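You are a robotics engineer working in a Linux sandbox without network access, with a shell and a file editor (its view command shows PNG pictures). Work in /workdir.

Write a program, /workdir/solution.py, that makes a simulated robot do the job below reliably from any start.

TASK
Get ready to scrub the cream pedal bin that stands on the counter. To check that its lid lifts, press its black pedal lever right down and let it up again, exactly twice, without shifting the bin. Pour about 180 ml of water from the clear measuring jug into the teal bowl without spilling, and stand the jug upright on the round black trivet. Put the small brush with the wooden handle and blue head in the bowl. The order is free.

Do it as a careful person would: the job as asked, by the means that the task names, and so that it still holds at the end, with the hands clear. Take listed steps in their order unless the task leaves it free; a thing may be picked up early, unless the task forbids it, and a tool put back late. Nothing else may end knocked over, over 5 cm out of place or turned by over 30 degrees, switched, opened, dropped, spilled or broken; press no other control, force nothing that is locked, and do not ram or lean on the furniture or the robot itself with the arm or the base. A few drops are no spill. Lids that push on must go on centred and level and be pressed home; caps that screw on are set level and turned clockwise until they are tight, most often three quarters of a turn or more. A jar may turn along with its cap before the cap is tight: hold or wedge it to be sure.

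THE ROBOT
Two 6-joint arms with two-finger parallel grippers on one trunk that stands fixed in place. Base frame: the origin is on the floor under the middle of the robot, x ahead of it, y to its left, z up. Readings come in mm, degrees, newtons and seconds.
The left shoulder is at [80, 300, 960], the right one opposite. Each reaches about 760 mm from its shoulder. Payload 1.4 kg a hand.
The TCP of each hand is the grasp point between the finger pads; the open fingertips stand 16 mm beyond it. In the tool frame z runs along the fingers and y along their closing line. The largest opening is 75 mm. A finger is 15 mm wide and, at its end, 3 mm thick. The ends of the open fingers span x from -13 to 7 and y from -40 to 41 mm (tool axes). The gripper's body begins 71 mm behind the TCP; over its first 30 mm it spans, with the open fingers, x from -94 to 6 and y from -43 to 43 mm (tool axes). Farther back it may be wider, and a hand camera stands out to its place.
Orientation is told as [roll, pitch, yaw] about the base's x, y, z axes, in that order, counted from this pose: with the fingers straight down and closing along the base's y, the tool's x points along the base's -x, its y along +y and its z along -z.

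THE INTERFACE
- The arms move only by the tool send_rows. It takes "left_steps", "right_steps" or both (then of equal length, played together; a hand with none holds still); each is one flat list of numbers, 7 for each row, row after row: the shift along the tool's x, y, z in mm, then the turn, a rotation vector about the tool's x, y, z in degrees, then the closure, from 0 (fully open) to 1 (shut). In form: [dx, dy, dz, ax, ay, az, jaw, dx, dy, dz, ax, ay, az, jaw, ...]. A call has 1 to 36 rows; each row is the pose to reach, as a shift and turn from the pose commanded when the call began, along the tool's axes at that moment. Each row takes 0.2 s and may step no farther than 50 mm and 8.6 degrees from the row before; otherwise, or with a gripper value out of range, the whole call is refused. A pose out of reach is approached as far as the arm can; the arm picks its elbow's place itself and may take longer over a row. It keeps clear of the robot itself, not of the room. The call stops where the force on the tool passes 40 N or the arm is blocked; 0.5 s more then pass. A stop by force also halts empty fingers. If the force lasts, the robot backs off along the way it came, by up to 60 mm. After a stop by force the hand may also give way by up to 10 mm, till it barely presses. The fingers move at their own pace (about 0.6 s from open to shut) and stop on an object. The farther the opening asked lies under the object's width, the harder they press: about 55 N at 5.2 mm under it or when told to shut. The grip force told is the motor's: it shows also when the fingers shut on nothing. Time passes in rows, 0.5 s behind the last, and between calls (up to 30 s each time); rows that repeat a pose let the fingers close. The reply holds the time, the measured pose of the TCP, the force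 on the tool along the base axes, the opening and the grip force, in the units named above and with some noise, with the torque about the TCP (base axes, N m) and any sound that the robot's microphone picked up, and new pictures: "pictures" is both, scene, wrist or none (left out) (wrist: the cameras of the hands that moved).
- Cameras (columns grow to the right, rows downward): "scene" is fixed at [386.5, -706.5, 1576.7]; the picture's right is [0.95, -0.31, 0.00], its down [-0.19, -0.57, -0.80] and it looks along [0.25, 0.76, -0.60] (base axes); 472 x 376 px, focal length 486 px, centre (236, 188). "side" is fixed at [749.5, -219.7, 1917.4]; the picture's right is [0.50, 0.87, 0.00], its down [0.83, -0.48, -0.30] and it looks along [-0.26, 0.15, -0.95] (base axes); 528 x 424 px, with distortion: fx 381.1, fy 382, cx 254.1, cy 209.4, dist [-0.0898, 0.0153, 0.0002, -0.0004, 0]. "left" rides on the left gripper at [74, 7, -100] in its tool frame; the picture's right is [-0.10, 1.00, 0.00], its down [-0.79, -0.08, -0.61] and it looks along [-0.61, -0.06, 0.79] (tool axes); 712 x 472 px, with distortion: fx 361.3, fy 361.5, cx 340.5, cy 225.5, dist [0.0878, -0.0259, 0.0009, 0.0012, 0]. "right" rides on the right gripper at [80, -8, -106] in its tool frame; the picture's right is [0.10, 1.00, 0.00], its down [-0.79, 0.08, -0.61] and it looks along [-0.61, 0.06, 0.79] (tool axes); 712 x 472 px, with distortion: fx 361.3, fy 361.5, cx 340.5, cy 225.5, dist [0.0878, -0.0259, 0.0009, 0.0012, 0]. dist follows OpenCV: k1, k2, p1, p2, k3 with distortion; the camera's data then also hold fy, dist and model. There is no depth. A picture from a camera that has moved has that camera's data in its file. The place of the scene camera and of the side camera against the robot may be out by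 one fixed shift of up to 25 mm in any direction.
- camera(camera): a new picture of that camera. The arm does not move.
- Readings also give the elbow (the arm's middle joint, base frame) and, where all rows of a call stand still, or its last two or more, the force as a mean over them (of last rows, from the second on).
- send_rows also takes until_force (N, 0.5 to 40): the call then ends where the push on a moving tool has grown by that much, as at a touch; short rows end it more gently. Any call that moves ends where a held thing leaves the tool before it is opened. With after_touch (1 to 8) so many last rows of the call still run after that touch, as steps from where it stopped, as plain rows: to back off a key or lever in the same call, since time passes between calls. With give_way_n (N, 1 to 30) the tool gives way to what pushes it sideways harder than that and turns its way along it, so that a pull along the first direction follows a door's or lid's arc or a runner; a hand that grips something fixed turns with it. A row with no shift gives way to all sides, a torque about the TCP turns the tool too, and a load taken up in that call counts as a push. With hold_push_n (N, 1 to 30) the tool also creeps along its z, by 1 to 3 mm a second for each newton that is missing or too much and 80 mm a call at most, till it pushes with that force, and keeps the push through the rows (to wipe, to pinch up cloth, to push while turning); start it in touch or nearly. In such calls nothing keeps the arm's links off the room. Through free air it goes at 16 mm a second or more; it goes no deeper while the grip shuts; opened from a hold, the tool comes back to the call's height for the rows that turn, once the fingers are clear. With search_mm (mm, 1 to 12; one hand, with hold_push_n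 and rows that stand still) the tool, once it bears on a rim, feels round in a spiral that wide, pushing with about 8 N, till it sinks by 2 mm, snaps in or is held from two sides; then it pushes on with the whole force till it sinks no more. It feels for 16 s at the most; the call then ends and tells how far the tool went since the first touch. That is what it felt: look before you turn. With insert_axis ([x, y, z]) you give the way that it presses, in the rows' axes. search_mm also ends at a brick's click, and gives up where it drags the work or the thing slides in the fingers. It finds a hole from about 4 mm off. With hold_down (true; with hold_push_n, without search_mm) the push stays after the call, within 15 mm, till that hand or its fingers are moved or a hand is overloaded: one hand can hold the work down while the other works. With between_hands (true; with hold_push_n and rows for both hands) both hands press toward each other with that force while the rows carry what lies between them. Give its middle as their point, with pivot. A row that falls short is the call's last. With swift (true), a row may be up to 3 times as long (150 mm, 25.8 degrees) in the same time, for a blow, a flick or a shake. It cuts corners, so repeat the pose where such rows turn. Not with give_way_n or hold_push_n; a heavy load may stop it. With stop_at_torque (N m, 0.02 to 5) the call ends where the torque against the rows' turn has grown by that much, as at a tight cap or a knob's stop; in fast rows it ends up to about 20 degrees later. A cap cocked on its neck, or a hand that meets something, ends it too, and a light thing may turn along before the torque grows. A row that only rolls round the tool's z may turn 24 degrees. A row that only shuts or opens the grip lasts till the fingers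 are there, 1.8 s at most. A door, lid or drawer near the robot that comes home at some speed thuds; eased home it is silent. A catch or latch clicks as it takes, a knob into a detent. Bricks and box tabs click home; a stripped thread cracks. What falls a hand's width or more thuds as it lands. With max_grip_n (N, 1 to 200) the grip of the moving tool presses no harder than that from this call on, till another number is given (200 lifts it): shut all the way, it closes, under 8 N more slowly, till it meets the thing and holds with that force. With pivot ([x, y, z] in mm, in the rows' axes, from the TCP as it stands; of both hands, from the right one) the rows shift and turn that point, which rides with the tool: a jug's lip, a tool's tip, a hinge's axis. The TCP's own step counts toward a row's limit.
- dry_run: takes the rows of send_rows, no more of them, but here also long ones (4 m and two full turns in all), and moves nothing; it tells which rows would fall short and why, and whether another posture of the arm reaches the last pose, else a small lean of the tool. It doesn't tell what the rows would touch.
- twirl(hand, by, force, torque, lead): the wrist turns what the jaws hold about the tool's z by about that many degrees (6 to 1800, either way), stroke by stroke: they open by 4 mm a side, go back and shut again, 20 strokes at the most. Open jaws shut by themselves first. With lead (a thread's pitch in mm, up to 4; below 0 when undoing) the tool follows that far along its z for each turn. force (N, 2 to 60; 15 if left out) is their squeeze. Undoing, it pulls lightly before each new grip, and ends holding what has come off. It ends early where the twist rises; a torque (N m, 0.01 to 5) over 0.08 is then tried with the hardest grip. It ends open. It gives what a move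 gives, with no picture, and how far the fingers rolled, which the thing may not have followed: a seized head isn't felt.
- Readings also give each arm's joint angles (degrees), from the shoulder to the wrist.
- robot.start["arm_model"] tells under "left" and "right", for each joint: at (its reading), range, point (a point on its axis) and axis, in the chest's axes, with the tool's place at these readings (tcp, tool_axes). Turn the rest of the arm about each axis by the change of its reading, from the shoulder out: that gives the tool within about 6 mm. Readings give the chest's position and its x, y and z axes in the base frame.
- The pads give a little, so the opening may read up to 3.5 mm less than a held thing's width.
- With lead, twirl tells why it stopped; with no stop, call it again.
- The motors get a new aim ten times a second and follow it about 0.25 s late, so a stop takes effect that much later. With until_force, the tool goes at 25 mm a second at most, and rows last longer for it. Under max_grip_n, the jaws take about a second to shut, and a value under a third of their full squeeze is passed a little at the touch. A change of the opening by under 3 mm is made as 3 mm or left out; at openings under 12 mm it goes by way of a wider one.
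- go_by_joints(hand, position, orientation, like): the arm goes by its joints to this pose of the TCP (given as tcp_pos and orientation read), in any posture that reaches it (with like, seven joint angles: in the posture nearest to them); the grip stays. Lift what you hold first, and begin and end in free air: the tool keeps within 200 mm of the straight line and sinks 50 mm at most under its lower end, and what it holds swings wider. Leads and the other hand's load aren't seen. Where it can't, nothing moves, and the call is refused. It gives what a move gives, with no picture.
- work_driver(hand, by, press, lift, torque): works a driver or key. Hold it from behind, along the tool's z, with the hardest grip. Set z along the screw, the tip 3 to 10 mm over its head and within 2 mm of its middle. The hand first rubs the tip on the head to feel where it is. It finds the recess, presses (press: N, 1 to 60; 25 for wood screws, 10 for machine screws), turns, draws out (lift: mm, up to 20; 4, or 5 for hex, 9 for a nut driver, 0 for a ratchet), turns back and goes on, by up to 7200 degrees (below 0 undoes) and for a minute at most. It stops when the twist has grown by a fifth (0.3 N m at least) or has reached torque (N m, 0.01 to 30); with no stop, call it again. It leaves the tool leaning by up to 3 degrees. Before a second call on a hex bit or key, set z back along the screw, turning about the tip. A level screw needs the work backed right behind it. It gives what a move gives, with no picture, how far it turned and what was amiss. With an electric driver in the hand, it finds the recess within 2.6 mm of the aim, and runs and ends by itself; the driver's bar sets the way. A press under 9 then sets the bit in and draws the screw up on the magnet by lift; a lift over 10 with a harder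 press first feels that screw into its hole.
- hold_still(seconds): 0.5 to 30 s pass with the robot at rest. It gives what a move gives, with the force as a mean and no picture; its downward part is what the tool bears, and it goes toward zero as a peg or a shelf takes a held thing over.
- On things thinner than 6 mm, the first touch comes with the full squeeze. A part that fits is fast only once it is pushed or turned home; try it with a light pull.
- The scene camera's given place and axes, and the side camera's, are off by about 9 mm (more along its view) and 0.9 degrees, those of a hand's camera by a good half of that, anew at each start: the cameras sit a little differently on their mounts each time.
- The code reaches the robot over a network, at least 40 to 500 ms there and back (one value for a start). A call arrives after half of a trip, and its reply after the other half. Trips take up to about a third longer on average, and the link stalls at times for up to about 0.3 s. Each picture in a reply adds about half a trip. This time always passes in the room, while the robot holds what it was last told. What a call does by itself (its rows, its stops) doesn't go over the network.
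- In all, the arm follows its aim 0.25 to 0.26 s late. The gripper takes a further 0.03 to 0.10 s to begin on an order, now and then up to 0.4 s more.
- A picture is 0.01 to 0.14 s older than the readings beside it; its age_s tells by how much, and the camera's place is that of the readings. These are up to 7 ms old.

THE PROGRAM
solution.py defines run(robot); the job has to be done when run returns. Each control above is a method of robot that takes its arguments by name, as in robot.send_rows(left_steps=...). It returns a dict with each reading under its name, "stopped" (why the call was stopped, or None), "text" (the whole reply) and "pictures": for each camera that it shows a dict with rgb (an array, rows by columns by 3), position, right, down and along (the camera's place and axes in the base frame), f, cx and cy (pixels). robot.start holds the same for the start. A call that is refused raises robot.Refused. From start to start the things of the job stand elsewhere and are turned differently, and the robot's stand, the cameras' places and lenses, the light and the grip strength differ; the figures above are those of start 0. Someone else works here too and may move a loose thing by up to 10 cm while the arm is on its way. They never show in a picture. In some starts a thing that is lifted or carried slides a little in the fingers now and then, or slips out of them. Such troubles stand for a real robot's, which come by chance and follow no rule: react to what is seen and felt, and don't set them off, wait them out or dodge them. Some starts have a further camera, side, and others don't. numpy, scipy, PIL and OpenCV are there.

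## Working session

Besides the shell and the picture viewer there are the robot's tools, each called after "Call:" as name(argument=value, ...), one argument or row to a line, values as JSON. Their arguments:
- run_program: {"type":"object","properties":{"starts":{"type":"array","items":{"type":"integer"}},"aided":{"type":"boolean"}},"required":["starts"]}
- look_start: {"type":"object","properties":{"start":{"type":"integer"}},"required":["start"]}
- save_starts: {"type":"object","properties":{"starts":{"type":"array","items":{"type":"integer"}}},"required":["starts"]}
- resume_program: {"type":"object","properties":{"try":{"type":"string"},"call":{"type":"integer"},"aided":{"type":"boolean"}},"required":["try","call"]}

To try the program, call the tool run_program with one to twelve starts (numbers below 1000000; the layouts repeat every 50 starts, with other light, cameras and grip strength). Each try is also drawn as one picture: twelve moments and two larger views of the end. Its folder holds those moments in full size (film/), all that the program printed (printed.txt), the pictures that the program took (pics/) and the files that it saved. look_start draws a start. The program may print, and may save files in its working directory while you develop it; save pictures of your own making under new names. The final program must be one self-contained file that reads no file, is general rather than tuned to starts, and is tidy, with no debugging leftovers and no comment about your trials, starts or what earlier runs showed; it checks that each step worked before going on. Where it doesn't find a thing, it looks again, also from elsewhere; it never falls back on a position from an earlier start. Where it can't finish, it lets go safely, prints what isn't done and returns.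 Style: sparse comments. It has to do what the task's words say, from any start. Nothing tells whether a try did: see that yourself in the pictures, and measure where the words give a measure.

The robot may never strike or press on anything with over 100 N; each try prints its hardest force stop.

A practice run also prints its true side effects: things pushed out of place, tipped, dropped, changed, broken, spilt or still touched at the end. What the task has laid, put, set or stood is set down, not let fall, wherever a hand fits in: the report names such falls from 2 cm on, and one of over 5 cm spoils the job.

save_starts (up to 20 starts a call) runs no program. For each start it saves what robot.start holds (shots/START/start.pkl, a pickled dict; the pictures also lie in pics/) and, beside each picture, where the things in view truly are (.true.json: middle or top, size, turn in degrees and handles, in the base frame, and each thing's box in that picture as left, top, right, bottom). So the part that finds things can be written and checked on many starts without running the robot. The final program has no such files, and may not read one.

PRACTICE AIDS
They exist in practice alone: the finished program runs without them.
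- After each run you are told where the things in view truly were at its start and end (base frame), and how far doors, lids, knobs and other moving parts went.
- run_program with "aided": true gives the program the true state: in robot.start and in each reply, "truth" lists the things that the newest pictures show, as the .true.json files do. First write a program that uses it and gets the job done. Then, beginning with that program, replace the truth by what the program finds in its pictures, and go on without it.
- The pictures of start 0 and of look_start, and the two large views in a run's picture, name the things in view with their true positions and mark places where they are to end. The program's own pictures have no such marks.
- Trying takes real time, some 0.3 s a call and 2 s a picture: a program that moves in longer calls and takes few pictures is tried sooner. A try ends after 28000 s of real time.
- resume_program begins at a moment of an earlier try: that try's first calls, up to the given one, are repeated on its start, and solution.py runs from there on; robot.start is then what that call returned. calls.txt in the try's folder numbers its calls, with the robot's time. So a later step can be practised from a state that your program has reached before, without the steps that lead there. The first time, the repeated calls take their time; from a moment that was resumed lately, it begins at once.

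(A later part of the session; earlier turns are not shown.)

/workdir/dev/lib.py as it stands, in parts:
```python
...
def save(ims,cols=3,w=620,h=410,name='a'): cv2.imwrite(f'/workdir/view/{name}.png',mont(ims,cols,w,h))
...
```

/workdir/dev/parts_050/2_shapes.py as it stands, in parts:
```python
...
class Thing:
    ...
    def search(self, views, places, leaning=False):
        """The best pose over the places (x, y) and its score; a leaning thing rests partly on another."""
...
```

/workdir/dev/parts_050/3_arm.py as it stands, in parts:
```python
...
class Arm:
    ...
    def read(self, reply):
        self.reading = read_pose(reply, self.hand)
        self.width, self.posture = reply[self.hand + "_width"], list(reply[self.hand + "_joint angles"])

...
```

View /workdir/runs/054_start608/film.png

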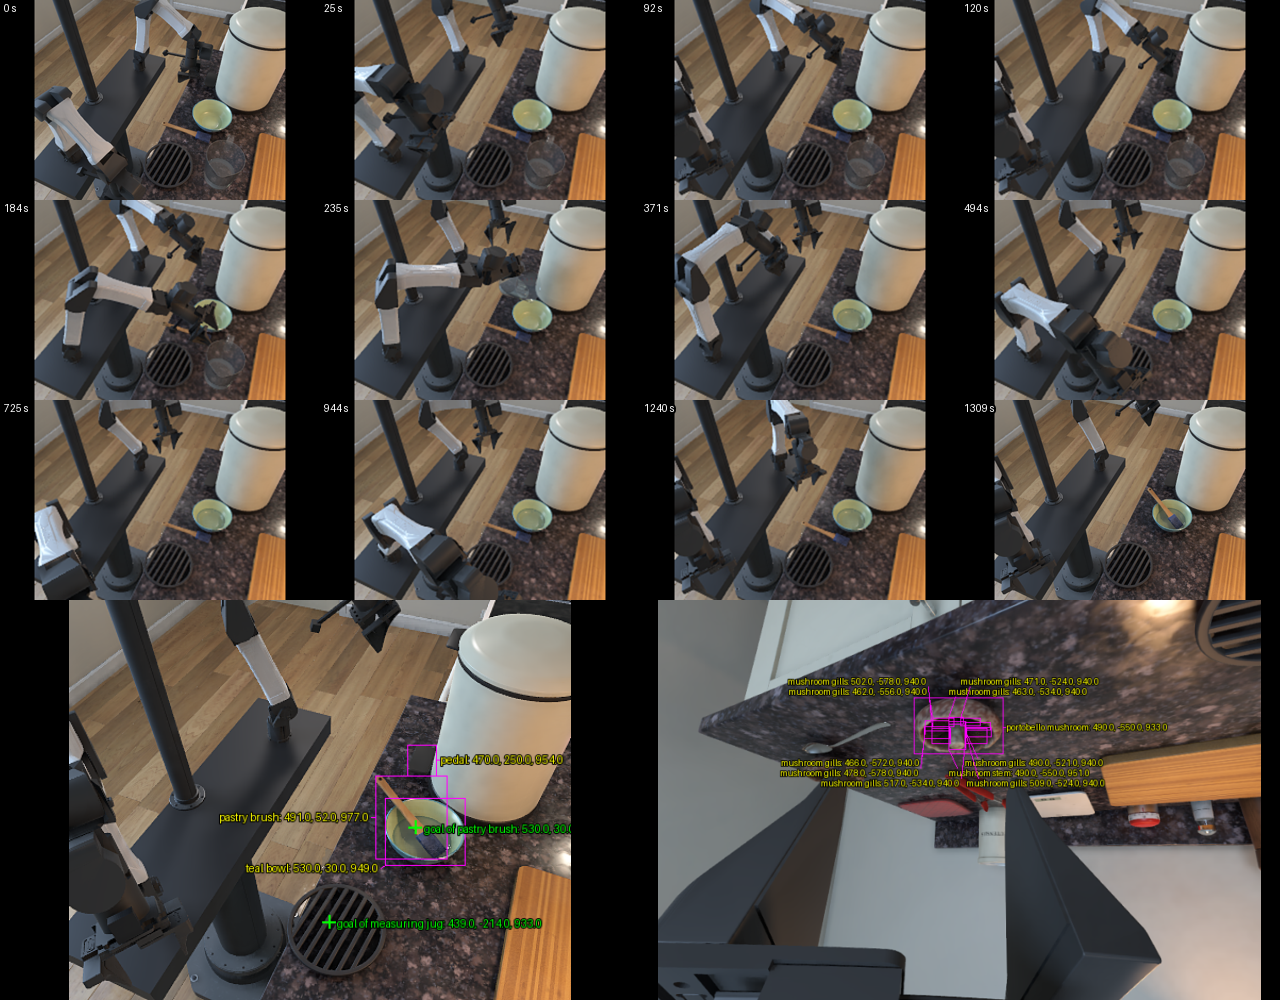

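```bash
cd /workdir && cat dev/parts/3_arm.py dev/parts/4_scene.py
```

```text
# -------------------------------------------------------------------- arms

OPEN = 75.0
JOINT_DOUBT = vec(0.6, 0.6, 0.6, 2.0, 2.0, 4.0)
BASE_DOUBT = vec(4, 4, 2)
PLAY = vec(0.2, 0.12, 0.12, 0.2, 0.2, 0.3)

# Balls (x, y, z, radius) that cover a shut finger and the rest of the hand, in the tool frame.
FINGER_BALLS = np.array([(0, 1, 11, 6), (-5, 0, -4, 11), (-14, 0, -24, 18), (-11, 7, -54, 20), (-1, 15, -60, 13),
                         (-40, 6, -50, 20), (-72, 6, -58, 20)], float)
HAND_BALLS = np.vstack([balls(grid((-22, -66), (-16, 16), -88), 29), balls(grid((-4, -84), (-33, 33), -80), 14),
                        (-44, 0, -128, 38), (-44, 0, -166, 40),
                        (88, 0, -121, 19), (55, 0, -127, 15), (20, 0, -131, 18)])
# The wrist and its jutting motor, in the frame of the fourth joint.
WRIST_BALLS = np.array([(0, 0, 0, 42), (0, 0, 40, 42), (-50, 0, 35, 36), (-72, 0, 70, 44)], float)
FINGERTIP = vec(5.5, 0, 16.3)


class Arm:
    """One arm, steered by its true joint angles: its sag and friction are allowed for."""

    def __init__(self, robot, hand):
        self.robot, self.hand = robot, hand
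        self.side = 1 if hand == "left" else -1
        self.base, self.offset = BASES[hand], np.zeros(6)
        self.trim, self.sense = np.zeros(6), np.zeros(6)
        self.opening, self.rest = OPEN, COUNTER
        self.held = self.hold = self.first_hold = self.release = self.blank = None
        self.way_out = []
        self.read(robot.start)
        self.sent, self.aim = self.reading, self.q
        self.mount = self.given_mount = inv(self.reading) @ View(robot.start["pictures"][hand]).T

    def read(self, reply):
        self.reading = read_pose(reply, self.hand)
        self.width, self.posture = reply[self.hand + "_width"], list(reply[self.hand + "_joint angles"])

    @property
    def joints(self):
        motors = inverse(BASES[self.hand], self.reading)
        return motors + droop(motors)

    @property
    def q(self):
        return self.joints + self.offset

    @property
    def T(self):
        return forward(self.base, self.q)

    @property
    def goal(self):
        return forward(self.base, self.aim)

    def solve(self, T):
        return inverse(self.base, T)

    def balls(self, q, opening=OPEN):
        _, upper, fore, wrist, _, _, T = links(self.base, q)
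        finger = FINGER_BALLS + vec(0, (self.width if self.held else opening) / 2, 0, 0)
        parts = [(T, finger), (T, finger * vec(1, -1, 1, 1)), (T, HAND_BALLS), (wrist, WRIST_BALLS),
                 (fore, balls(grid(-30, 0, (10, 70, 130, 190)), 50)), (upper, balls(grid(0, 0, (140, 200)), 40))]
        if self.held:
            parts.append((T @ self.hold, self.held.skin))
        return np.concatenate([carry_balls(*part) for part in parts], -2)

    def orders(self, q, push=0.0):
        """The joint angles to ask for in order to stand at q, with the held thing or pushing down."""
        def load(T):
            if not self.held:
                return np.multiply.outer(push, Z), carry(T, FINGERTIP)
            newtons, at = self.held.weight(T @ self.hold)
            aloft = np.clip(((T @ self.hold)[..., 2:3, 3] - self.rest) / 8, 0, 1)
            return -newtons * aloft * Z, at

        return q - self.offset - droop(q) - give(self.base, q, load)

    @property
    def friction(self):
        return FRICTION * (self.held.drag if self.held else 1)

    def play(self, way, push=0.0):
        """Go through these joint angles, a row each."""
        leads = []
        for q in way:
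            self.sense = np.clip(self.sense + (q - self.aim) / 0.4, -1, 1)
            self.trim = self.trim * np.exp(-abs(q - self.aim).max() / 25)
            self.aim = q
            leads.append(self.trim + self.friction * self.sense)
        poses = forward(BASES[self.hand], self.orders(way, push) + leads)
        if self.held and not within(poses, forward(self.base, way), 60, 11.5).all():
            # At the end of its rows, an arm that sags this far would count as blocked and give way.
            for T in poses[:-1]:
                if not within(self.sent, T, 6, 1.1):
                    self.go(T)
            self.go(poses[-1])
        else:
            self.send(*poses, poses[-1])
        if self.held and self.width < self.held.widths[0]:
            raise Trouble(f"the {self.held.name} slipped from the fingers")

    def send(self, *poses):
        poses = through([self.sent, *poses], 48, 8.3)
        for part in np.array_split(poses, -(-len(poses) // 36)):
            steps = inv(self.sent) @ part
            rows = np.c_[steps[:, :3, 3], turn_of(steps), np.full(len(part), 1 - self.opening / OPEN)]
            self.arrive(part[-1], self.robot.send_rows(**{self.hand + "_steps": rows.ravel().tolist()}))

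    def go(self, T):
        try:
            self.arrive(T, self.by_joints(T))
        except self.robot.Refused:
            note("REFUSED")
            self.send(T)

    def by_joints(self, T):
        angles = Rotation.from_matrix((T @ turned(Y, 180.0))[:3, :3]).as_euler("xyz", degrees=True)
        return self.robot.go_by_joints(hand=self.hand, position=T[:3, 3].tolist(), orientation=angles.tolist(),
                                       like=self.posture)

    def arrive(self, T, reply):
        self.read(reply)
        self.sent = T
        if reply["stopped"] or "out of reach" in reply["text"]:
            nearly_there = within(self.goal, self.T, 9, 3)
            self.resume()
            if reply["stopped"] or not nearly_there:
                raise Trouble(reply["stopped"] or f"the {self.hand} arm fell short")

    def resume(self):
        """A call that ends short leaves the ordered pose unknown, so order one outright."""
        self.sent, self.aim, self.trim = self.reading, self.q, np.zeros(6)
        loaded = self.held and self.width >= self.held.widths[0]
        T = forward(BASES[self.hand], self.orders(self.q)) if loaded else self.reading
        with suppress(self.robot.Refused):
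            reply = self.by_joints(T)
            self.read(reply)
            self.sent = self.reading if reply["stopped"] else T

    def wait(self, seconds):
        self.read(self.robot.hold_still(seconds=seconds))

    def stay(self, rows=1):
        self.play(np.tile(self.aim, (rows, 1)))

    def move(self, *poses, mm=25, degrees=5):
        """Go along straight lines."""
        way = self.solve(through([self.goal, *poses], mm, degrees))
        if joint_room(way[-1]) < -5:
            raise Trouble(f"the {self.hand} arm cannot reach far enough")
        self.play(way)

    def settle(self, mm=2.0, degrees=0.7):
        """Trim the orders until the arm stands where it is aimed."""
        for _ in range(7):
            if within(self.goal, self.T, mm, degrees):
                break
            lead = self.friction * self.sense + 0.8 * (self.aim - self.q)
            self.sense = np.clip(lead / self.friction, -1, 1)
            self.trim = np.clip(self.trim + lead - self.friction * self.sense, -2.5, 2.5)
            self.stay()
        if not within(self.goal, self.T, mm + 4, degrees + 1.5):
            touched_down = self.held and within(pose(12 * Z) @ self.goal, self.T, 15, 7)  # having slid unseen
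            self.resume()
            if not touched_down:
                raise Trouble(f"the {self.hand} arm does not get to its aim")

    def grip(self, opening):
        self.opening = opening
        self.stay(5)

    def back_out(self):
        way, self.way_out = self.way_out, []
        if way:
            self.move(*way, mm=9)

    def picture(self):
        view = View(self.robot.camera(camera=self.hand)["pictures"][self.hand])
        self.reading = view.T @ inv(self.given_mount)
        view.arm, view.joints, view.width = self, self.joints, self.width
        return view

    def adopt(self, view):
        """Give a picture of this arm its true mount, and leave the hand out of it."""
        view.T = forward(self.base, view.joints + self.offset) @ self.mount
        view.hide(PALM, self.mount)
        for side in (1, -1):
            view.hide((FINGER + view.width / 2 * Y) * vec(1, side, 1), self.mount)
        return view


def apartness(a, b):
    return norm(a.eye - b.eye) + 400 * norm(a.T[:3, 2] - b.T[:3, 2]) + 1e3 * (norm(a.eye - b.eye) < 12)


def calibrate(arms, views):
    """Correct the arms' readings and the views' poses by spots that the views share; gives the counter's edge."""
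    which = np.array([arms.index(view.arm) for view in views])
    joints, mounts = np.array([v.joints for v in views]), np.array([v.arm.mount for v in views])
    bases = np.array([BASES[arm.hand] for arm in arms])
    apart = np.array([[apartness(a, b) for a in views] for b in views])
    ties = Ties(views, sorted({(min(a, b), max(a, b)) for a in range(len(views)) for b in np.argsort(apart[a])[:5]}))
    if len(ties.rays) < 100:
        raise Trouble("the hands' cameras show too little to steer by")

    def cameras(x):
        errors, play = x[:18].reshape(2, 9)[which], x[18:].reshape(-1, 6)
        return forward(bases[which] + errors[:, 6:], joints + errors[:, :6] + play) @ mounts

    sigma = np.r_[np.tile(np.r_[JOINT_DOUBT, BASE_DOUBT], 2), np.tile(PLAY, len(views))]
    x = robust_fit(lambda x: ties.errors(cameras(x)), 0 * sigma, sigma, (60, 20, 6, 2, 1))
    for scales in ((20, 5, 2, 1), (2, 1, 1)):
        ahead = ties.find_counter(cameras(x))
        x = robust_fit(lambda x: ties.errors(cameras(x)), x, sigma, scales)
    if len(ahead) < 30:
        raise Trouble("the counter is not to be seen")
    for arm, base, errors in zip(arms, bases, x[:18].reshape(2, 9)):
        arm.aim = arm.aim + errors[:6] - arm.offset
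        arm.offset, arm.base = errors[:6], base + errors[6:]
    for view, T in zip(views, cameras(x)):
        view.T = T
    note("calibrate", x[:9], x[9:18], len(ties.rays), ties.on_counter.sum())
    return np.percentile(ahead, 1) - 20


def relocate(view, known):
    """Correct the pose of a new view, and its arm's offsets, by the known views; tell whether that worked."""
    arm = view.arm
    near = sorted(known, key=lambda other: apartness(view, other))[:5]
    ties = Ties([view] + near, [(0, k + 1) for k in range(len(near))])
    if len(ties.rays) < 50:
        note("relocate: few", len(ties.rays))
        return False

    def cameras(x):
        return np.array([forward(arm.base, view.joints + arm.offset + x) @ arm.mount] + [other.T for other in near])

    x = robust_fit(lambda x: ties.errors(cameras(x)), np.zeros(6), 1.5 * PLAY, (10, 4, 2, 1, 1))
    ties.find_counter(cameras(x), 3)
    x = robust_fit(lambda x: ties.errors(cameras(x)), x, 1.5 * PLAY, (2, 1, 1))
    note("relocate", arm.hand, x, len(ties.rays), ties.on_counter.sum(), np.median(abs(ties.errors(cameras(x)))), (cameras(x)[0] - view.T)[:3, 3])
    if np.median(abs(ties.errors(cameras(x)))) > 0.8 or abs(x / PLAY).max() > 8:
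        return False
    view.T = cameras(x)[0]
    arm.offset = arm.offset + 0.7 * x
    return True


# --------------------------------------------------- looking and moving about

# Place, yaw, lean and roll of the left hand, short of the counter; the right hand mirrors them.
SURVEY = (((290, 300, 1100), 0, 25, 0), ((280, 330, 1050), -20, 36, 15), ((280, 190, 1140), -8, 33, -15),
          ((290, 90, 1080), 18, 36, 0), ((280, 0, 1080), -15, 31, -20))
PARKED = vec(35, -20, 80, 85, 0, 0)
MAST = (0, 0, 35, 2000)
WORKTOP = grid(np.arange(300, 860, 9), np.arange(-520, 560, 9))


def spots_near(T, radius):
    """The spots of the worktop around the one that lies nearest to the pose T."""
    nearest = WORKTOP[norm(WORKTOP - T[:2, 3], axis=1).argmin()]
    return WORKTOP[norm(WORKTOP - nearest, axis=1) < radius]


def outside(centres, solids):
    """How far points lie from the nearest of the upright cylinders (x, y, radius, top)."""
    (x, y, z), least = np.moveaxis(centres, -1, 0), np.full(centres.shape[:-1], 1e3)
    for at_x, at_y, radius, top in solids:
        beside, above = np.sqrt((x - at_x) ** 2 + (y - at_y) ** 2) - radius, z - top
        distance = np.where((beside > 0) & (above > 0), np.sqrt(beside ** 2 + above ** 2), np.maximum(beside, above))
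        least = np.minimum(least, distance)
    return least


def gaps(mine, theirs):
    """How far each of the balls mine lies from the nearest of theirs."""
    parts = np.array_split(mine.reshape(-1, 4), mine.size // 4000 + 1)
    nearest = [(cdist(part[:, :3], theirs[:, :3]) - theirs[:, 3]).min(1) - part[:, 3] for part in parts]
    return np.concatenate(nearest).reshape(mine.shape[:-1])


class Scene:
    """The arms, and what is known of the things around them."""

    def __init__(self, robot):
        self.robot = robot
        self.arms = [Arm(robot, hand) for hand in BASES]
        self.things = self.bin, self.bowl, self.trivet, self.brush, self.jug = Bin(), Bowl(), Trivet(), Brush(), Jug()
        self.known, self.edge = [], 0.0
        self.random = np.random.default_rng(0)

    def other(self, arm):
        return self.arms[arm is self.arms[0]]

    def holder(self, thing):
        return next((arm for arm in self.arms if arm.held is thing), None)

    def solids(self, skip=()):
        """Cylinders that cover the robot's mast and the things, with a wide berth for those that have moved."""
        skip = [*skip] + [arm.held for arm in self.arms]
        return [(*top[:2], radius + 80 * thing.lost, top[2])
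                for thing in self.things if thing.T is not None and thing not in skip
                for x, y, radius, height in thing.solids for top in [carry(thing.T, (x, y, height))]] + [MAST]

    def bulk(self, arm):
        """Balls that cover an arm as it stands, with what it holds."""
        cover = arm.balls(arm.q)
        if arm.held is self.jug:
            cover = np.r_[cover[cover[:, 3] > 1], carry_balls(arm.T @ arm.hold, balls(grid(0, 0, (30, 72, 115)), 66))]
        return cover

    def room(self, cover, skip=(), floor=COUNTER):
        """The least gap between each set of balls and the counter or the things on it."""
        return (np.minimum(outside(cover[..., :3], self.solids(skip)), cover[..., 2] - floor) - cover[..., 3]).min(-1)

    def clearance(self, arm, q, floor=COUNTER):
        cover = arm.balls(q)
        return np.minimum(self.room(cover, floor=floor), gaps(cover, self.bulk(self.other(arm))).min(-1) - 16)

    def route(self, arm, goal):
        """A clear way to the joint angles goal, or None; a held thing goes along straight lines."""
        def way_by(stops, pace):
            if arm.held:
                return arm.solve(through(list(forward(arm.base, np.array(stops))), 12 * pace, 3 * pace))
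            stride = pace * vec(4.3, 4.3, 5, 6, 6, 6)
            return np.concatenate([np.linspace(a, b, int(abs((b - a) / stride).max()) + 2)[1:]
                                   for a, b in zip(stops, stops[1:])])

        ends = np.array([arm.aim, goal])
        end_places, end_room = forward(arm.base, ends)[:, :3, 3], self.clearance(arm, ends)

        def over_counter(way):
            """The jug keeps away from the edge, unless that leaves no way."""
            if arm.held is not self.jug or step > 300:
                return True
            first, last, *ahead = (forward(arm.base, np.r_[ends, way]) @ arm.hold)[:, 0, 3]
            return min(ahead) > min(first - 3, last - 3, self.edge + Jug.FOOTING)

        def clear(way):
            from_ends = cdist(forward(arm.base, way)[:, :3, 3], end_places)
            wanted = np.minimum((end_room - 4 + 0.1 * from_ends).min(1), 18 if arm.held else 25)
            in_range = joint_room(way).min() > min(0, joint_room(ends).min()) - 2
            return in_range and over_counter(way) and (self.clearance(arm, way) > wanted).all()

        def joins(a, b):
            return clear(way_by([a, b], 3)) and clear(way_by([a, b], 0.7))

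        # Branches grow from both ends, mostly upward and back, until two of them join.
        trees = [[[end]] for end in ends]
        for step in range(600):
            tree, others = trees[step % 2], trees[1 - step % 2]
            if step:
                branch = tree[self.random.integers(len(tree))]
                onward = [branch[-1], *way_by([branch[-1], others[0][0]], 1)]
                near = forward(arm.base, onward[int(self.random.random() ** 2 * len(onward))])
                via = arm.solve(pose(self.random.normal((-15, 0, 25), 35) * self.random.uniform(0.3, 1.6)) @ near)
                via = via if arm.held else via.clip(LOWEST, HIGHEST)
                if joint_room(via) < 0 or not joins(branch[-1], via):
                    continue
                tree.append(branch + [via])
            for other in (others[0], min(others, key=lambda other: norm(other[-1] - tree[-1][-1]))):
                if joins(tree[-1][-1], other[-1]):
                    note("route", arm.hand, step, end_room, len(tree[-1] + other))
                    return way_by((tree[-1] + other[::-1])[::-1 if step % 2 else 1], 1)
        return None

    def travel(self, arm, goal):
        self.make_way(arm, goal)
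        way = self.route(arm, goal)
        if way is None and self.park(self.other(arm)):
            way = self.route(arm, goal)
        if way is None:
            raise Trouble(f"the {arm.hand} arm finds no clear way")
        arm.play(way)

    def park(self, arm):
        way = None if arm.held else self.route(arm, PARKED * vec(arm.side, 1, 1, 1, 1, 1))
        if way is not None:
            arm.play(way)
        return way is not None

    def make_way(self, arm, way):
        if gaps(arm.balls(way), self.bulk(self.other(arm))).min() < 46 and not self.park(self.other(arm)):
            raise Trouble("the arms are in each other's way")

    def look(self, arm):
        """A new view from where the arm stands, without the other arm and anchored to the earlier views."""
        view, other = arm.adopt(arm.picture()), self.other(arm)
        for *centre, radius in other.balls(other.q):
            if radius > 6 and carry(inv(view.T), centre)[2] > radius:
                view.hide(centre + radius * unit(grid(*[(-1, 0, 1)] * 3)))
        if relocate(view, self.known):
            self.known.append(view)
        return view

    def look_at(self, thing, T, earlier=(), keep_off=None):
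        """Take a free hand to a good new view of a thing that is thought to have the pose T."""
        marks, (distance, elevation) = carry(T, thing.marks), thing.vantage
        yaw, down, far, raised = grid(np.arange(-90, 91, 10), np.arange(14, 50, 7),
                                      (0.9, 1.1, 1.35, 1.7, 2.1), (-6, 6, 17)).T
        eyes = marks.mean(0) - distance * far[:, None] * vec(cos(down) * cos(yaw), cos(down) * sin(yaw), -sin(down))
        merit = -0.6 * abs(np.log(far)) - abs(down - elevation) / 70
        for view in earlier:
            merit -= 0.7 * np.exp(-(norm(eyes - view.eye, axis=1) / 110) ** 2)
        options = []
        for arm in (arm for arm in self.arms if not arm.held):
            poses = tool(0 * eyes, yaw, 52.4 - down + raised)
            poses[:, :3, 3] = eyes - (poses @ arm.mount)[:, :3, 3]
            q = arm.solve(poses)
            able = np.flatnonzero(joint_room(q) > 2)
            able = able[self.clearance(arm, q[able], COUNTER + 35) > 32]
            if not len(able):
                continue
            sights = marks + np.linspace(0.03, 0.8, 10)[:, None, None, None] * (eyes[able, None] - marks)
            clear = outside(sights, self.solids([thing])) > 0
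            clear &= gaps(balls(sights, 0), self.bulk(self.other(arm))) > 0
            shown = clear.all(0) * sample(arm.blank.free, arm.blank.project(marks, poses[able] @ arm.mount))
            total = merit[able] + 1.5 * shown.mean(1) - abs(q[able] - arm.aim).max(1) / 500
            if keep_off is not None:
                total -= gaps(arm.balls(q[able]), keep_off).min(1) < 52
            options.append((total.max(), arm, q[able[total.argmax()]]))
        if not options:
            raise NoVantage(f"no hand can look at the {thing.name}")
        _, arm, goal = max(options, key=lambda option: option[0])
        note("look_at", thing.name, arm.hand, _)
        if abs(goal - arm.aim).max() > 2:
            arm.opening = OPEN
            self.travel(arm, goal)
        return self.look(arm)

    def survey(self):
        """Raise the hands, calibrate them on views of the counter and find the things roughly."""
        rounds = {arm: [tool(place * vec(1, arm.side, 1), yaw * arm.side, lean, roll * arm.side)
                        for place, yaw, lean, roll in SURVEY] for arm in self.arms}
        for arm, poses in rounds.items():
            arm.move(pose((-10, 0, max(0, COUNTER + 55 - arm.T[2, 3]))) @ arm.T, poses[0])
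        self.known = []
        for arm, poses in rounds.items():
            views = []
            for T in poses:
                arm.move(T)
                views.append(arm.picture())
            arm.move(poses[0])
            arm.mount, arm.blank = fit_mount(arm.hand, views, arm.given_mount), views[0]
            self.known += map(arm.adopt, views)
        self.edge = calibrate(self.arms, self.known)
        doubtful = []
        for thing in self.things:
            T, score = thing.search(self.known, WORKTOP)
            note("survey", thing.name, T, score)
            thing.T = T if score > 0.7 * thing.enough else None
            if score < thing.enough:
                doubtful.append(thing)
        for thing in doubtful:
            with suppress(Trouble):
                self.find(thing)

    def find(self, thing):
        """Look where a thing is now: first where it was, then ever more widely and from elsewhere."""
        views, around = [], standing(*WORKTOP.mean(0)) if thing.T is None else thing.T
        for attempt in range(5):
            aside = pose(self.random.normal(0, 45 * max(0, attempt - 1), 3) * vec(0.5, 1, 0))
            for _ in range(2):
                views.append(self.look_at(thing, aside @ around, views))
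            spots = spots_near(around, 150) if attempt < 2 and thing.T is not None else WORKTOP
            T, score = thing.search(views[-4:], spots)
            if thing.handled and score < thing.enough + 0.08:
                leaning = thing.search(views[-4:], spots_near(around, 70), True)
                note("leaning", thing.name, *leaning, score)
                if thing is self.brush and norm(around[:3, 3] - self.bowl.place) < 200:
                    leaning = best_fit([leaning, thing.search_bowl(views[-4:], self.bowl)])
                    note("on bowl", thing.name, *leaning, score)
                T, score = leaning if leaning[1] > score + 0.05 else (T, score)
            note("find", thing.name, T, score, thing.evidence(views[-4:], T, 0.7))
            thing.lost = score < thing.enough
            if not thing.lost:
                moved = thing.shift(T, around) > 16
                thing.T, thing.views, around = T, views[-4:], T
                if not moved or attempt == 4:
                    return
        raise Trouble(f"the {thing.name} is not to be seen")

    def confirm(self, thing, view):
        """Check in a new view that a thing has stayed put; gives its pose by that view."""
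        T, score = thing.refine([view], thing.T)
        note("confirm", thing.name, T, score, thing.shift(T, thing.T), thing.evidence([view], T, 0.7))
        if score < thing.enough:
            # Seen through the held jug, a thing shows only faintly.
            stayed = score + 0.04 if self.holder(self.jug) else thing.evidence([view], thing.T, 0.7).mean()
            T, score = thing.search([view], spots_near(thing.T, 130))
            note("confirm", thing.name, T, score, thing.shift(T, thing.T), "WIDE")
            if stayed > max(score - 0.05, 0.6 * thing.enough):
                return thing.T
        if score > 0.5 * thing.enough and thing.shift(T, thing.T) < 18:
            return T
        thing.lost = True
        raise Trouble(f"the {thing.name} is no longer where it was")
```

```bash
cd /workdir && cat > dev/t90.py <<'E'
import glob,re,collections
n=0
for d in sorted(glob.glob('runs/0[2-9]*_start*/notes.txt')):
    L=open(d).read().splitlines()
    if not any('gripped jug' in l for l in L): continue
    n+=1
    out=[]
    for l in L:
        if 'gripped jug' in l: out.append('G')
        m=re.search(r'hold jug <[^>]* t([\d.]+)> \S+ \S+ \[(\S+) (\S+) (\S+)\]',l)
        if m: out.append(f"{float(m[4]):.0f}"+("T" if float(m[1])>20 else ""))
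        if 'left the tool' in l and 'STOPPED' in l and 'right' in l: out.append('LEFT')
        if 'put jug' in l: out.append('P')
    z=[float(o.rstrip('T')) for o in out if o[0] in '-0123456789']
    if 'LEFT' in out or (z and min(z)<-11): print(d.split('/')[1],' '.join(out))
print(n)
E
python dev/t90.py; sed -n 85,95p runs/054_start608/calls.txt | cut -c1-220
```

```text
020_start55 G -2 -4 -7T -21 -22 P
028_start17 G 1 -10 -18T -1 -1 P
029_start57 G -6 -8 -8T -15
030_start51 G 0 -2 -7T -18 -18 P
032_start105 G -1 LEFT
032_start124 G 2 -5 -4T -12 -5 P
033_start105 G -2 -5 -7T -20 -17 P
038_start113 G -18 -7 -19T -22 -26 4 -26 -25 -28 -26 -29 -27 -29 -28 -2 -27 -26 -25 -26 -25 -26
038_start129 G 1 -13 -16T -18 -17 P
039_start103 G 1 G 1 2 2T LEFT
039_start106 G -4 G 0 1 -2T -15 -20 P
040_start152 G -24 -26 -24T -22 -27 P G -2 -3 -1 P
040_start154 G G G -1 1 -1 P LEFT
040_start162 G -2 -2 LEFT G LEFT G 1 LEFT
040_start255 G -6 -12 -14T -13 -12 P
041_start261 G 0 -1 -17T 2 2 P
041_start274 G -1 0 -6T -12 -14 P
044_start355 G -0 -10 -12T -19 -20 P
048_start30 G 2 1 2T -1 -3 P LEFT
050_start180 G -15 -15 -14T -15 -15 P
050_start30 G 0 0 0T -3 -3 P LEFT
050_start83 G -2 -1 -3T -14 -10 P
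054_start608 G -19 -27 -26T LEFT
054_start619 G -1 -2 -10T -17 -17 P
121
85 253.4 s send_rows
86 257.7 s hold_still
87 260.1 s send_rows
88 264.4 s hold_still
89 268.7 s hold_still
90 273.6 s send_rows
91 276.9 s send_rows
92 278.0 s go_by_joints
93 279.6 s send_rows
94 281.2 s send_rows
95 285.3 s send_rows
```

```bash
cd /workdir && cat dev/parts/2_shapes.py
```

```text
# ------------------------------------------------------------------ things

def ring(radius, height, count=48, start=0.0, span=360.0):
    """A level circle or arc as an outline; the arguments may be arrays."""
    radius, height, start = (np.asarray(v)[..., None] for v in np.broadcast_arrays(radius, height, start))
    angles = start + span * (np.arange(count) + 0.5) / count
    return np.stack([vec(radius * cos(a), radius * sin(a), height) for a in (angles, angles + 0.1)])


def flanks(profile, eye):
    """The two sides of a round body, given by an outline of (radius, height), as seen from eye."""
    (r, z), (r2, z2) = np.moveaxis(profile, -1, 1)
    eye = eye[..., None, :]
    at_eye_level = r + (r2 - r) / (z2 - z) * (eye[..., 2] - z)
    half = np.degrees(np.arccos(np.clip(at_eye_level / norm(eye[..., :2], axis=-1), -1, 1)))
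    return lines(*(np.stack([vec(r * cos(a), r * sin(a), z), vec(r2 * cos(a), r2 * sin(a), z2)])
                   for a in (heading(eye) + half, heading(eye) - half)))


def tube(core, radii, eye):
    """The two sides of a bar around the outline core, as seen from eye."""
    here, ahead = core
    out = radii * unit(radii * np.cross(ahead - here, here - eye[..., None, :]))
    return lines(np.stack([here + out, ahead + out]), np.stack([here - out, ahead - out]))


def lettering(text, left, right, middle, height):
    """Points (across, up) on the strokes of a text that fills a box."""
    strokes = cv2.putText(np.zeros((20, 80), np.uint8), text, (2, 15), cv2.FONT_HERSHEY_SIMPLEX, 0.45, 1)
    row, column = np.nonzero(strokes)
    return vec(np.interp(column, (column.min(), column.max()), (left, right)),
               middle + height * np.interp(row, (row.min(), row.max()), (0.5, -0.5)))[::2]


def legibility(points, eye):
    """From 0 for print on a round wall that is seen edge on, up to 1."""
    facing = (unit(points * (1 - Z)) * unit(eye[..., None, :] - points)).sum(-1)
    return np.clip(5 * abs(facing) - 1.5, 0, 1)


def slide(change):
    """The part of a change in the tool frame that shut fingers allow."""
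    return pose(change[:3, 3] * (1 - Y), turn_of(change) * Y)


def best_fit(fits):
    return max(fits, key=lambda fit: fit[1])


def balls(points, radius):
    return np.concatenate([points, np.full(points.shape[:-1] + (1,), radius)], -1)


def carry_balls(T, local):
    centres = carry(T, local[:, :3])
    return vec(*np.moveaxis(centres, -1, 0), local[:, 3])


class Thing:
    """Something with the pose T, its origin on the counter when it stands there.

    It is found by the edges and tints of its round body, then turned to fit its details and prints.
    Its solids are upright cylinders (x, y, radius, height) that cover it. A good view
    shows its marks from about the distance and elevation that vantage gives.
    """
    turns = turned(Z, np.arange(0, 360, 4))
    doubt = vec(2, 2, 0.2, 0, 0, 1.5)
    enough = 0.24
    drag = 1.0  # how much holding it raises the joints' friction
    prints = []

    def __init__(self):
        self.T, self.views, self.floor = None, [], COUNTER
        self.lost = self.handled = False

    @property
    def place(self):
        return self.T[:3, 3]

    def shift(self, A, B):
        return norm(carry(A, self.marks) - carry(B, self.marks), axis=1).max()

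    def details(self, eye):
        return []

    def tints(self, eye, detailed):
        return []

    def seat(self, grasp):
        """How it settles in the fingers of a hand with the pose grasp."""
        return pose()

    def evidence(self, views, T, blur, detailed=True):
        """The weighted support in the views for each part, where the thing has the poses T."""
        support = seen = 0
        for view in views:
            eye = carry(inv(T), view.eye)
            parts = [(view.follows, placed(T, outline), blur) for outline in self.body(eye)]
            parts += [(view.resembles, carry(T, points), tint) for points, tint in self.tints(eye, detailed)]
            if detailed:
                parts += [(view.follows, placed(T, outline), blur) for outline in self.details(eye)]
                parts += [(view.printed, carry(T, points), legibility(points, eye), blur) for points in self.prints]
            fits, shown = zip(*(test(*arguments) for test, *arguments in parts))
            support = support + vec(*(part.mean(-1) for part in fits))
            seen = seen + vec(*(part.mean(-1) for part in shown))
        return self.weights[:len(parts)] * support / (seen + 0.1 * len(views))

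    def refine(self, views, T, doubt=None, about=None):
        """The best pose near T and its score; doubt tells the likely shifts and turns in the frame about."""
        about, x = T if about is None else about, np.zeros(6)
        if doubt is None:
            doubt = self.doubt + vec(0, 0, 1, 0.7, 0.7, 0) * (tilt_of(T) > 0.01)

        def moved(x):
            return about @ pose(x[..., :3], x[..., 3:]) @ inv(about) @ T

        for blur in (2.0, 0.7):
            spread = blur * doubt + 1e-6
            x, score = climb(lambda y: self.evidence(views, moved(y), blur).mean(-1)
                             - 0.0005 * (((y - x) / spread) ** 2).sum(1), x, spread, 9, 72)
        return moved(x), score

    def likeliest(self, views, poses, count, doubt=None):
        """The best few of many poses, refined and with their scores."""
        best = peaks(lambda k: self.evidence(views, poses[k[:, 0]], 2.0).mean(-1), np.c_[:len(poses)], count, 3)
        return [self.refine(views, poses[k], doubt) for k, in best]

    def search(self, views, places, leaning=False):
        """The best pose over the places (x, y) and its score; a leaning thing rests partly on another."""
        def resting(x):
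            middle = self.marks[:, 2].mean() * Z
            return pose(x[..., :3] + middle, vec(x[..., 3], x[..., 4], 0)) @ pose(-middle)

        def body_fit(x):
            return self.evidence(views, resting(x), 3.0, False).mean(-1) - 0.002 * norm(x[:, 3:], axis=1)

        before = [] if self.T is None else [self.T]
        fits = [self.refine(views, T) for T in before]
        rests = grid(COUNTER + vec(3, 15), *[(-12, -6, 0, 6, 12)] * 2) if leaning else [(self.floor, 0, 0)]
        for start in peaks(body_fit, np.array([(*place, *rest) for place in places for rest in rests]), 3, 25):
            spot = resting(climb(body_fit, start, (4, 4, *leaning * vec(4, 2, 2)), 5, 80 if leaning else 40)[0])
            fits += [self.refine(views, spot @ turned(Z, heading(T[:, 0]))) for T in before]
            fits += self.likeliest(views, spot @ self.turns, 1)
        fits += self.likeliest(views, best_fit(fits)[0] @ self.turns, 4)
        if len(views) == 1:
            return best_fit(fits)

        # Views disagree by some mm, which spoils a true fit more than a false one, so each also judges alone.
        fits = [fit for fit in fits if fit[1] > best_fit(fits)[1] - 0.07]
        if max(self.shift(T, fits[0][0]) for T, _ in fits) < 18:
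            return best_fit(fits)
        return max(fits, key=lambda fit: sum(fit[1] / 4 + self.refine([view], fit[0])[1] for view in views))

    def in_hand(self, view, hand, first_hold, hold):
        """Its new hold if the view from the hand shows clearly that it has slid, else None."""
        grip = pose(inv(first_hold)[:3, 3])

        def slid(x):
            return hand @ first_hold @ grip @ pose(x[..., :3], x[..., 3:]) @ inv(grip)

        def fit(near):
            T, score = self.refine([view], near, vec(0.5, 0.2, 0.5, 0.4, 0.5, 0.2), hand)
            return T, score - 0.03 * (norm(turn_of(inv(hand @ hold) @ T)) / self.slides[:, 3:].max()) ** 2

        slides = peaks(lambda x: self.evidence([view], slid(x), 2.5).mean(1), self.slides, 10, 2.5)
        fits = [fit(near) for near in (hand @ hold, *map(slid, slides))]
        unmoved = [score for T, score in fits if within(T @ grip, hand @ hold @ grip, 4, 3.5)]
        T, score = best_fit(fits)
        note("hold", self.name, T, score, max(unmoved, default=0), (inv(hand @ first_hold @ grip) @ T @ grip)[:3, 3], turn_of(inv(hand @ first_hold) @ T))
        if score < max([0.15, *unmoved]) + 0.05:
            return None
        return slide(inv(hand) @ T @ inv(first_hold)) @ first_hold


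class Vessel(Thing):
    """Its inside has RADII and holds ML up to HEIGHTS."""

    def water(self, views):
        """The ml that it holds by its waterline, or None."""
        heights = np.arange(self.HEIGHTS[0] + 8, self.HEIGHTS[-1] - 12, 0.1)
        waterlines = ring(np.interp(heights, self.HEIGHTS, self.RADII), heights, 90)
        support, seen = 0 * heights, 0.1
        for view in views:
            T, score = self.refine([view], self.T, self.doubt / 2)
            if score > 0.8 * self.enough:
                in_sight = self.in_sight(waterlines[0], carry(inv(T), view.eye))
                fit, shown = (np.array(view.follows(placed(T, waterlines), 0.7)) * in_sight).mean(2)
                support, seen = support + fit, seen + shown
        support = support / seen
        note("water", self.name, np.interp(heights[support.argmax()], self.HEIGHTS, self.ML), heights[support.argmax()], support.max(), support[abs(heights - heights[support.argmax()]) > 4].max(), np.max(seen))
        return np.interp(heights[support.argmax()], self.HEIGHTS, self.ML) if support.max() > 0.24 else None

    def in_sight(self, points, eye):
        return True


class Bowl(Vessel):
    name = "bowl"
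    turns = turned(Z, [0])
    doubt = vec(2, 2, 0.5, 0, 0, 0)
    weights = vec(1, 1, 0.4, 0.4)
    solids = [(0, 0, 79, 67)]
    marks = np.r_[ring(77, 66, 8)[0], ring(45, 50, 6)[0]]
    vantage = (250, 36)
    OUTSIDE = line([(62.8, 28), (67.9, 36), (71.7, 44), (74.4, 52), (76.6, 59)])
    HEIGHTS = (8, 10, 14, 20, 28, 34, 44, 58, 66)
    RADII = (22, 31, 40, 49, 57.5, 62, 67.7, 72.7, 75.3)
    ML = (5, 15, 38, 80, 165, 238, 373, 590, 730)

    def body(self, eye):
        return [tube(ring(77.4, 65.5), 1.1, eye), flanks(self.OUTSIDE, eye)]

    def tints(self, eye, detailed):
        return [(ring(74, 52, 7, heading(eye) - 60, 120)[0], (-0.53, 0.18, -0.4)),
                (ring(72, 56, 7, heading(eye) + 120, 120)[0], (-0.15, -0.13, 0))]

    def in_sight(self, points, eye):
        at_rim = points + (eye - points) * (66 - points[..., 2:]) / (eye[2] - points[..., 2:])
        return norm(at_rim[..., :2], axis=-1) < 71

    def gaps(self, cover):
        """How far balls lie from the overhanging wall."""
        x, y, z = np.moveaxis(cover[..., :3] - self.place, -1, 0)
        return np.hypot(x, y) - np.interp(z, (0, 12, 28, 44, 67), (35, 48, 63, 72, 79)) - cover[..., 3]


class Jug(Vessel):
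    """Its x axis runs from the handle to the spout."""
    name = "jug"
    weights = vec(1.2, 1.2, 1.2, 1.4, 0.6, 2.6, -1.3)
    widths = (5, 14)
    drag = 1.5
    enough = 0.25
    slides = grid(0, np.arange(-7.5, 8, 1.5), np.arange(-27, 1, 1.2), np.arange(-9, 9.5, 1.5), 0, 0)
    LIP = vec(72, 0, 145)
    FOOTING = 70.0  # this far from the counter's edge, its whole base is over the counter
    solids = [(0, 0, 60, 145), (55, 0, 18, 145), (-72, 0, 13, 139), (-91, 0, 13, 139)]
    marks = np.r_[grid((-50, 0, 50), 0, (5, 40, 140)), grid(-96, 0, (35, 65, 95, 130))]
    skin = balls(np.vstack([marks, LIP] + [ring(48 + z / 12, z, 16, -11.25)[0] for z in np.linspace(0, 145, 7)]), 1)
    vantage = (280, 20)
    OUTSIDE = line([(48.5, 6), (59.4, 138)], 8)
    BEND = [(-76 - 20 * sin(a), 0, 113 + 20 * cos(a)) for a in range(0, 91, 15)]
    HANDLE = line([(-61, 0, 133), *BEND, (-96, 0, 34)], 6)
    HANDLE_END = line([(4.8 * cos(a) - 96, 0, 34.5 - 4.5 * sin(a)) for a in range(20, 161, 20)], 1.5)
    # The red scale above the water, and the bare wall beside it, as (heading, height).
    SCALE = np.vstack([grid(np.linspace(69.5, 86.2, 9), (66.5, 94.5, 120.5)),
                       grid(np.linspace(69.5, 78.5, 5), (51.7, 80.8, 107.7)),
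                       lettering("500", 89.9, 102.3, 66.5, 5.5), lettering("750", 89.9, 102.3, 94.5, 5.5),
                       lettering("1000", 91, 103.7, 120.5, 3.9), lettering("ml", 106.7, 111.7, 120.5, 3.9)])
    BARE = grid((55, 58, 61, 64, 116, 119, 122, 125), (65, 68, 93, 96, 119.5, 121.5))
    prints = [vec(*(48 + z / 12) * (cos(around), sin(around)), z) for around, z in (SCALE.T, BARE.T)]
    HEIGHTS, ML = vec(2, 36, 66.5, 94.5, 120.5, 145), np.arange(6) * 250
    RADII = 46.5 + HEIGHTS / 12
    INSIDE = np.array([p for p in grid(*[np.arange(-55, 60, 10)] * 2, np.arange(7, 145, 10))
                       if norm(p[:2]) < 46.5 + p[2] / 12])

    def __init__(self):
        super().__init__()
        self.ml = None

    def body(self, eye):
        front = heading(eye)
        return [flanks(self.OUTSIDE, eye), ring(59.6, 144.8, 24, front), ring(47.7, 3, 12, front - 75, 150)]

    def details(self, eye):
        return [tube(self.HANDLE, vec(5, 10, 5), eye), self.HANDLE_END]

    def seat(self, grasp):
        """The squeeze turns the handle a little toward the hand, and the weight dips the spout."""
        handle, side = grasp[:3, 3] * (1 - Y), np.sign(grasp[1, 3])
        return pose(handle, (0, 1.75 + 0.45 * side, 1.2 + 2.4 * side)) @ pose(0.5 * X - 3 * side * Y - handle)

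    def weight(self, T):
        """In newtons, with where it acts."""
        ml = np.minimum(self.ml, np.interp(tilt_of(T), TILTS, KEPT))[..., None]
        cells = carry(T, self.INSIDE)
        wet = 0.0098 * (cells[..., 2].argsort().argsort() < ml)[..., None]
        newtons = 1.5 + wet.sum(-2)
        return newtons, (1.5 * carry(T, (-6, 0, 65)) + (wet * cells).sum(-2)) / newtons


# The ml that stay in the jug at each tilt.
TILTS = (0, 40, 55, 63, 67, 70, 73, 76, 79, 82, 85, 90)
KEPT = (1200, 720, 405, 243, 177, 132, 95, 66, 41, 20, 5, 0)


class Trivet(Thing):
    name = "trivet"
    turns = turned(Z, np.arange(0, 180, 4))
    weights = vec(4, -2.5, 0.8, 2.5, -2.5)  # the ring is single, and the bars end at it
    enough = 0.3
    TOP = COUNTER + 18
    solids = [(0, 0, 90, 18)]
    marks = np.r_[ring(84, 19, 10)[0], ring(35, 19, 4)[0]]
    vantage = (300, 36)
    BAR_ENDS = [lines(*(line([(side * max(r * r - y * y, 0) ** 0.5, y, 14.5) for r in radii], 11)
                        for y in range(-60, 61, 20) for side in (1, -1))) for radii in ((58, 77), (84, 104))]

    def shift(self, A, B):
        return norm((A - B)[:3, 3])

    def body(self, eye):
        return [tube(ring(84, 14.5, 24), 4.2, eye), lines(ring(68, 14.5, 24), ring(103, 14.5, 24))]

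    def details(self, eye):
        return [tube(bars, 3.6, eye) for bars in self.BAR_ENDS]

    def tints(self, eye, detailed):
        return [(ring(84, 17, 12)[0], (0.12, -0.06, -1))]


class Brush(Thing):
    """Its origin lies in the head, and its x axis points away from the handle."""
    name = "brush"
    turns = np.concatenate([turned(Z, np.arange(0, 360, 3)) @ pose(shift * X) for shift in (-9, 0, 9, 18)])
    doubt = vec(2, 2, 0.2, 0, 0, 1.2)
    weights = vec(0.4, 0.4, 1, 1)
    widths = (11, 23)
    slides = grid(0, 0, (-6, -3, 0), 0, np.arange(-3, 28, 1.5), 0)
    TIP, MIDDLE = vec(27, 0, 0), vec(-74, 0, 0)
    solids = [(x, 0, 22 if x > -40 else 14, 12) for x in range(-168, 20, 20)]
    marks = grid(np.linspace(-175, 20, 14), 0, 12)
    skin = balls(np.r_[grid(np.arange(-175, -30, 12), 0, 6), grid((-25, 0, 22), (-13, 13), 6)], 6)
    vantage = (250, 40)
    CORE = line([(x, side * y, 5.5) for side in (1, -1) for x, y in
                 [(-40, 6), (-75, 3.4), (-105, 2.8), (-140, 3.1), (-168, 4), (-171.7, 3), (-174.7, 1)][::side]], 5)
    HOLE_AND_NECK = lines(ring(3.9, 10.1, 10) - 168.8 * X,
                          line(vec(-30.5, (-10, -4, 4, 10), (9.7, 10.5, 10.5, 9.7)), 2))

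    def body(self, eye):
        return []

    def details(self, eye):
        return [np.split(tube(self.CORE, 4.9, eye), 2, -2)[1], self.HOLE_AND_NECK]

    def tints(self, eye, detailed):
        blue, wood = (-0.05, 0.32, -0.9), (0.3, -0.36, -0.3)
        if not detailed:
            return [(ring(11, 9, 6)[0], blue)]
        return [(grid((-25, -10, 5, 20), (-12, 12), 9), blue), (grid(np.arange(-170, -30, 19), (-4, 4), 8), wood)]

    @staticmethod
    def rolled(degrees):
        return pose(5.5 * Z, degrees * X) @ pose(-5.5 * Z)

    def seat(self, grasp):
        """However it lay rolled, it counts as level between the fingers."""
        return self.rolled(np.degrees(np.arctan(grasp[2, 1] / grasp[1, 1])))

    def weight(self, T):
        return 0.25, carry(T, self.MIDDLE)

    def search_bowl(self, views, bowl):
        """The best pose in which it rests in, on or against the bowl near where it was let go, and its score."""
        x, y = grid(np.arange(-160, 161, 8), np.arange(-75, 76, 6)).T
        along, dips = np.arange(-100, 101, 4), np.c_[-40:41]
        radii = np.hypot(x[:, None, None] + along * cos(dips), y[:, None, None])
        heights = (np.interp(radii, (*bowl.RADII, 79), (*bowl.HEIGHTS, 66), right=0) + along * sin(dips)).max(-1)
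        rests = pose(vec(x, y, heights.min(1) + 2), dips[heights.argmin(1)] * Y) @ pose(-self.MIDDLE)
        poses = np.concatenate(standing(*bowl.place[:2], heading(self.T[:, 0]) + np.c_[-72:73:3]) @ rests)
        near = norm((carry(poses, self.MIDDLE) - carry(self.T, self.MIDDLE))[:, :2], axis=1) < 70
        return best_fit(self.likeliest(views, poses[near], 12, vec(2, 2, 2, 2, 1, 1)))


class Bin(Thing):
    """Its x axis points away from the pedal."""
    name = "bin"
    turns = turned(Z, np.arange(-80, 81, 2))
    enough = 0.26
    doubt = vec(2, 2, 0.2, 0, 0, 0.7)
    weights = vec(1, 1, 0.4, 1)
    PEDAL = vec(-150, 0, 44)
    solids = [(0, 0, 130, 380)] + [(-150, y, 27, 44) for y in (-26, 0, 26)]
    marks = np.r_[grid((-170, -130), (-45, 0, 45), 44), ring(123, 30, 6, 110, 140)[0], grid(-40, (-118, 118), 90)]
    vantage = (330, 25)
    WALL = line([(122.3, 40), (122.3, 240)], 20)
    TREAD = line([(-160, 46.5, 42), (-139, 46.5, 42), (-131, 43, 42), (-127.5, 35, 42),
                  (-127.5, -35, 42), (-131, -43, 42), (-139, -46.5, 42), (-160, -46.5, 42)], 5)

    def body(self, eye):
        return [flanks(self.WALL, eye), ring(122.3, 26, 16, heading(eye) - 65, 130)]

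    def details(self, eye):
        return [self.TREAD]

    def tints(self, eye, detailed):
        return [(ring(122.3, 65, 8, heading(eye) - 60, 120)[0], (-0.05, -0.02, 0))]
```

```bash
cd /workdir && cat > dev/peek.py <<'E'
from PIL import Image
def run(robot):
    for k, cam in enumerate(("scene", "right", "left", "scene")):
        r = robot.camera(camera=cam)
        Image.fromarray(r["pictures"][cam]["rgb"]).save(f"peek{k}.png")
        print(cam, [(t["name"], t.get("middle")) for t in r.get("truth", []) if "jug" in t["name"]])
    s = robot.start
    print(s.get("right_tcp_pos"), s.get("right_orientation"), s.get("right_width"), s.get("right_ft_force"), s["text"][-300:] if "sound" in s["text"] else "")
E
cp dev/peek.py solution.py; cat dev/e14.py; cat dev/spy.py | head -70
```

```text
# ---- experiment: open the fingers briefly mid-carry, to exercise the recovery
LEFT={'pouring':1,'standing':2,'putting':3}
def travel(self,arm,goal):
    self.make_way(arm, goal)
    way = self.route(arm, goal)
    if way is None and self.park(self.other(arm)): way = self.route(arm, goal)
    if way is None: raise Trouble(f"the {arm.hand} arm finds no clear way")
    if arm.held and LEFT.get(TAG[0],0)>0 and len(way)>3:
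        n=LEFT[TAG[0]]; LEFT[TAG[0]]-=1; r=np.random.default_rng(int(abs(self.arms[0].offset[5])*1e4)+len(LOG)).random()
        f=r if arm.held is self.jug else {3:.1,2:.3,1:.45}[n]+.3*r; k=max(1,min(int(f*len(way)),len(way)-2))
        arm.play(way[:k]); note('INJECT TROUBLE',arm.held.name,f)
        arm.opening=arm.width+9; arm.send(arm.sent,arm.sent); arm.opening=0; arm.send(*[arm.sent]*4); note('AFTER TROUBLE',arm.held.name,arm.width); arm.stay(); way=way[k:]
    arm.play(way)
Scene.travel=travel
Job.try_pedal=lambda self: None


# ---- dev only
import pickle, time, traceback
VIEWS = []; LOG = []; TAG = ['']
NAMES = {'jug': 'measuring jug', 'bowl': 'teal bowl', 'brush': 'pastry brush', 'trivet': 'trivet', 'bin': 'pedal bin'}
def true_of(name):
    for x in (LOG[-1][2].get('truth') or []) if LOG else []:
        if x['name'] == NAMES[name] and 'centre' in x:
            c, yaw = np.array(x['centre']), x['yaw']
            if name == 'jug' and x['tilt'] < 10: yaw = wrap(yaw + 180); c = c + vec(16.5 * cos(yaw), 16.5 * sin(yaw), -72)
            if name == 'brush': c = c + 74 * vec(cos(yaw) * cos(x['tilt']), sin(yaw) * cos(x['tilt']), -sin(x['tilt'])) - 5.5 * Z
            return 'TRUE<%.0f %.0f %.0f y%.0f t%.0f>' % (*c, yaw, x['tilt'])
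    return ''
def note(*a):
    if a[0] == 'STEP': TAG[0] = a[1].split()[0]
    t = true_of(a[1]) if len(a) > 1 and isinstance(a[1], str) and a[1] in NAMES and a[0] not in ('look_at', 'water') else ''
    with open('notes.txt', 'a') as f: print('%d/%d' % (len(LOG), len(VIEWS) - 1), *map(fmt, a), t, file=f)
def pedal(arm):
    return [x.get('now') for x in LOG[-1][2].get('truth') or [] if x['name'] == 'pedal']
_picture = Arm.picture
def _pic(self):
    v = _picture(self); v.tag = TAG[0]; v.n = len(LOG); v.truth = LOG[-1][2].get('truth'); v.hold = self.hold; v.mount = self.mount; VIEWS.append(v); return v
Arm.picture = _pic
_play = Arm.play
def _pl(self, way, push=0.0):
    try: _play(self, way, push)
    finally: LOG[-1][1].update(hand=self.hand, aim=self.aim, q=self.q, trim=self.trim, sense=self.sense, base=self.base, held=self.held and self.held.name, hold=self.hold)
Arm.play = _pl
class Spy:
    def __init__(s, robot): s.r = robot; s.start = robot.start; s.Refused = robot.Refused
    def __getattr__(s, n):
        def f(**kw):
            r = getattr(s.r, n)(**kw); LOG.append((n, {k: v for k, v in kw.items() if 'steps' not in k}, {k: v for k, v in r.items() if k != 'pictures'}))
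            if r.get('sound'): note('SOUND', r['sound'])
            if r.get('stopped'): note('STOPPED', r['stopped'])
            return r
        return f
_run = run
def run(robot):
    t = time.process_time()
    try: _run(Spy(robot))
    finally:
        pickle.dump(([dict({k: x for k, x in v.__dict__.items() if k not in ('arm', 'blurred', 'edges', 'features', 'free', 'tints', 'redness')}, hand=v.arm.hand, free=v.free > 0) for v in VIEWS], LOG), open('views.pkl', 'wb'))
        note('cpu', round(time.process_time() - t), 'time', LOG[-1][2].get('t'))
```

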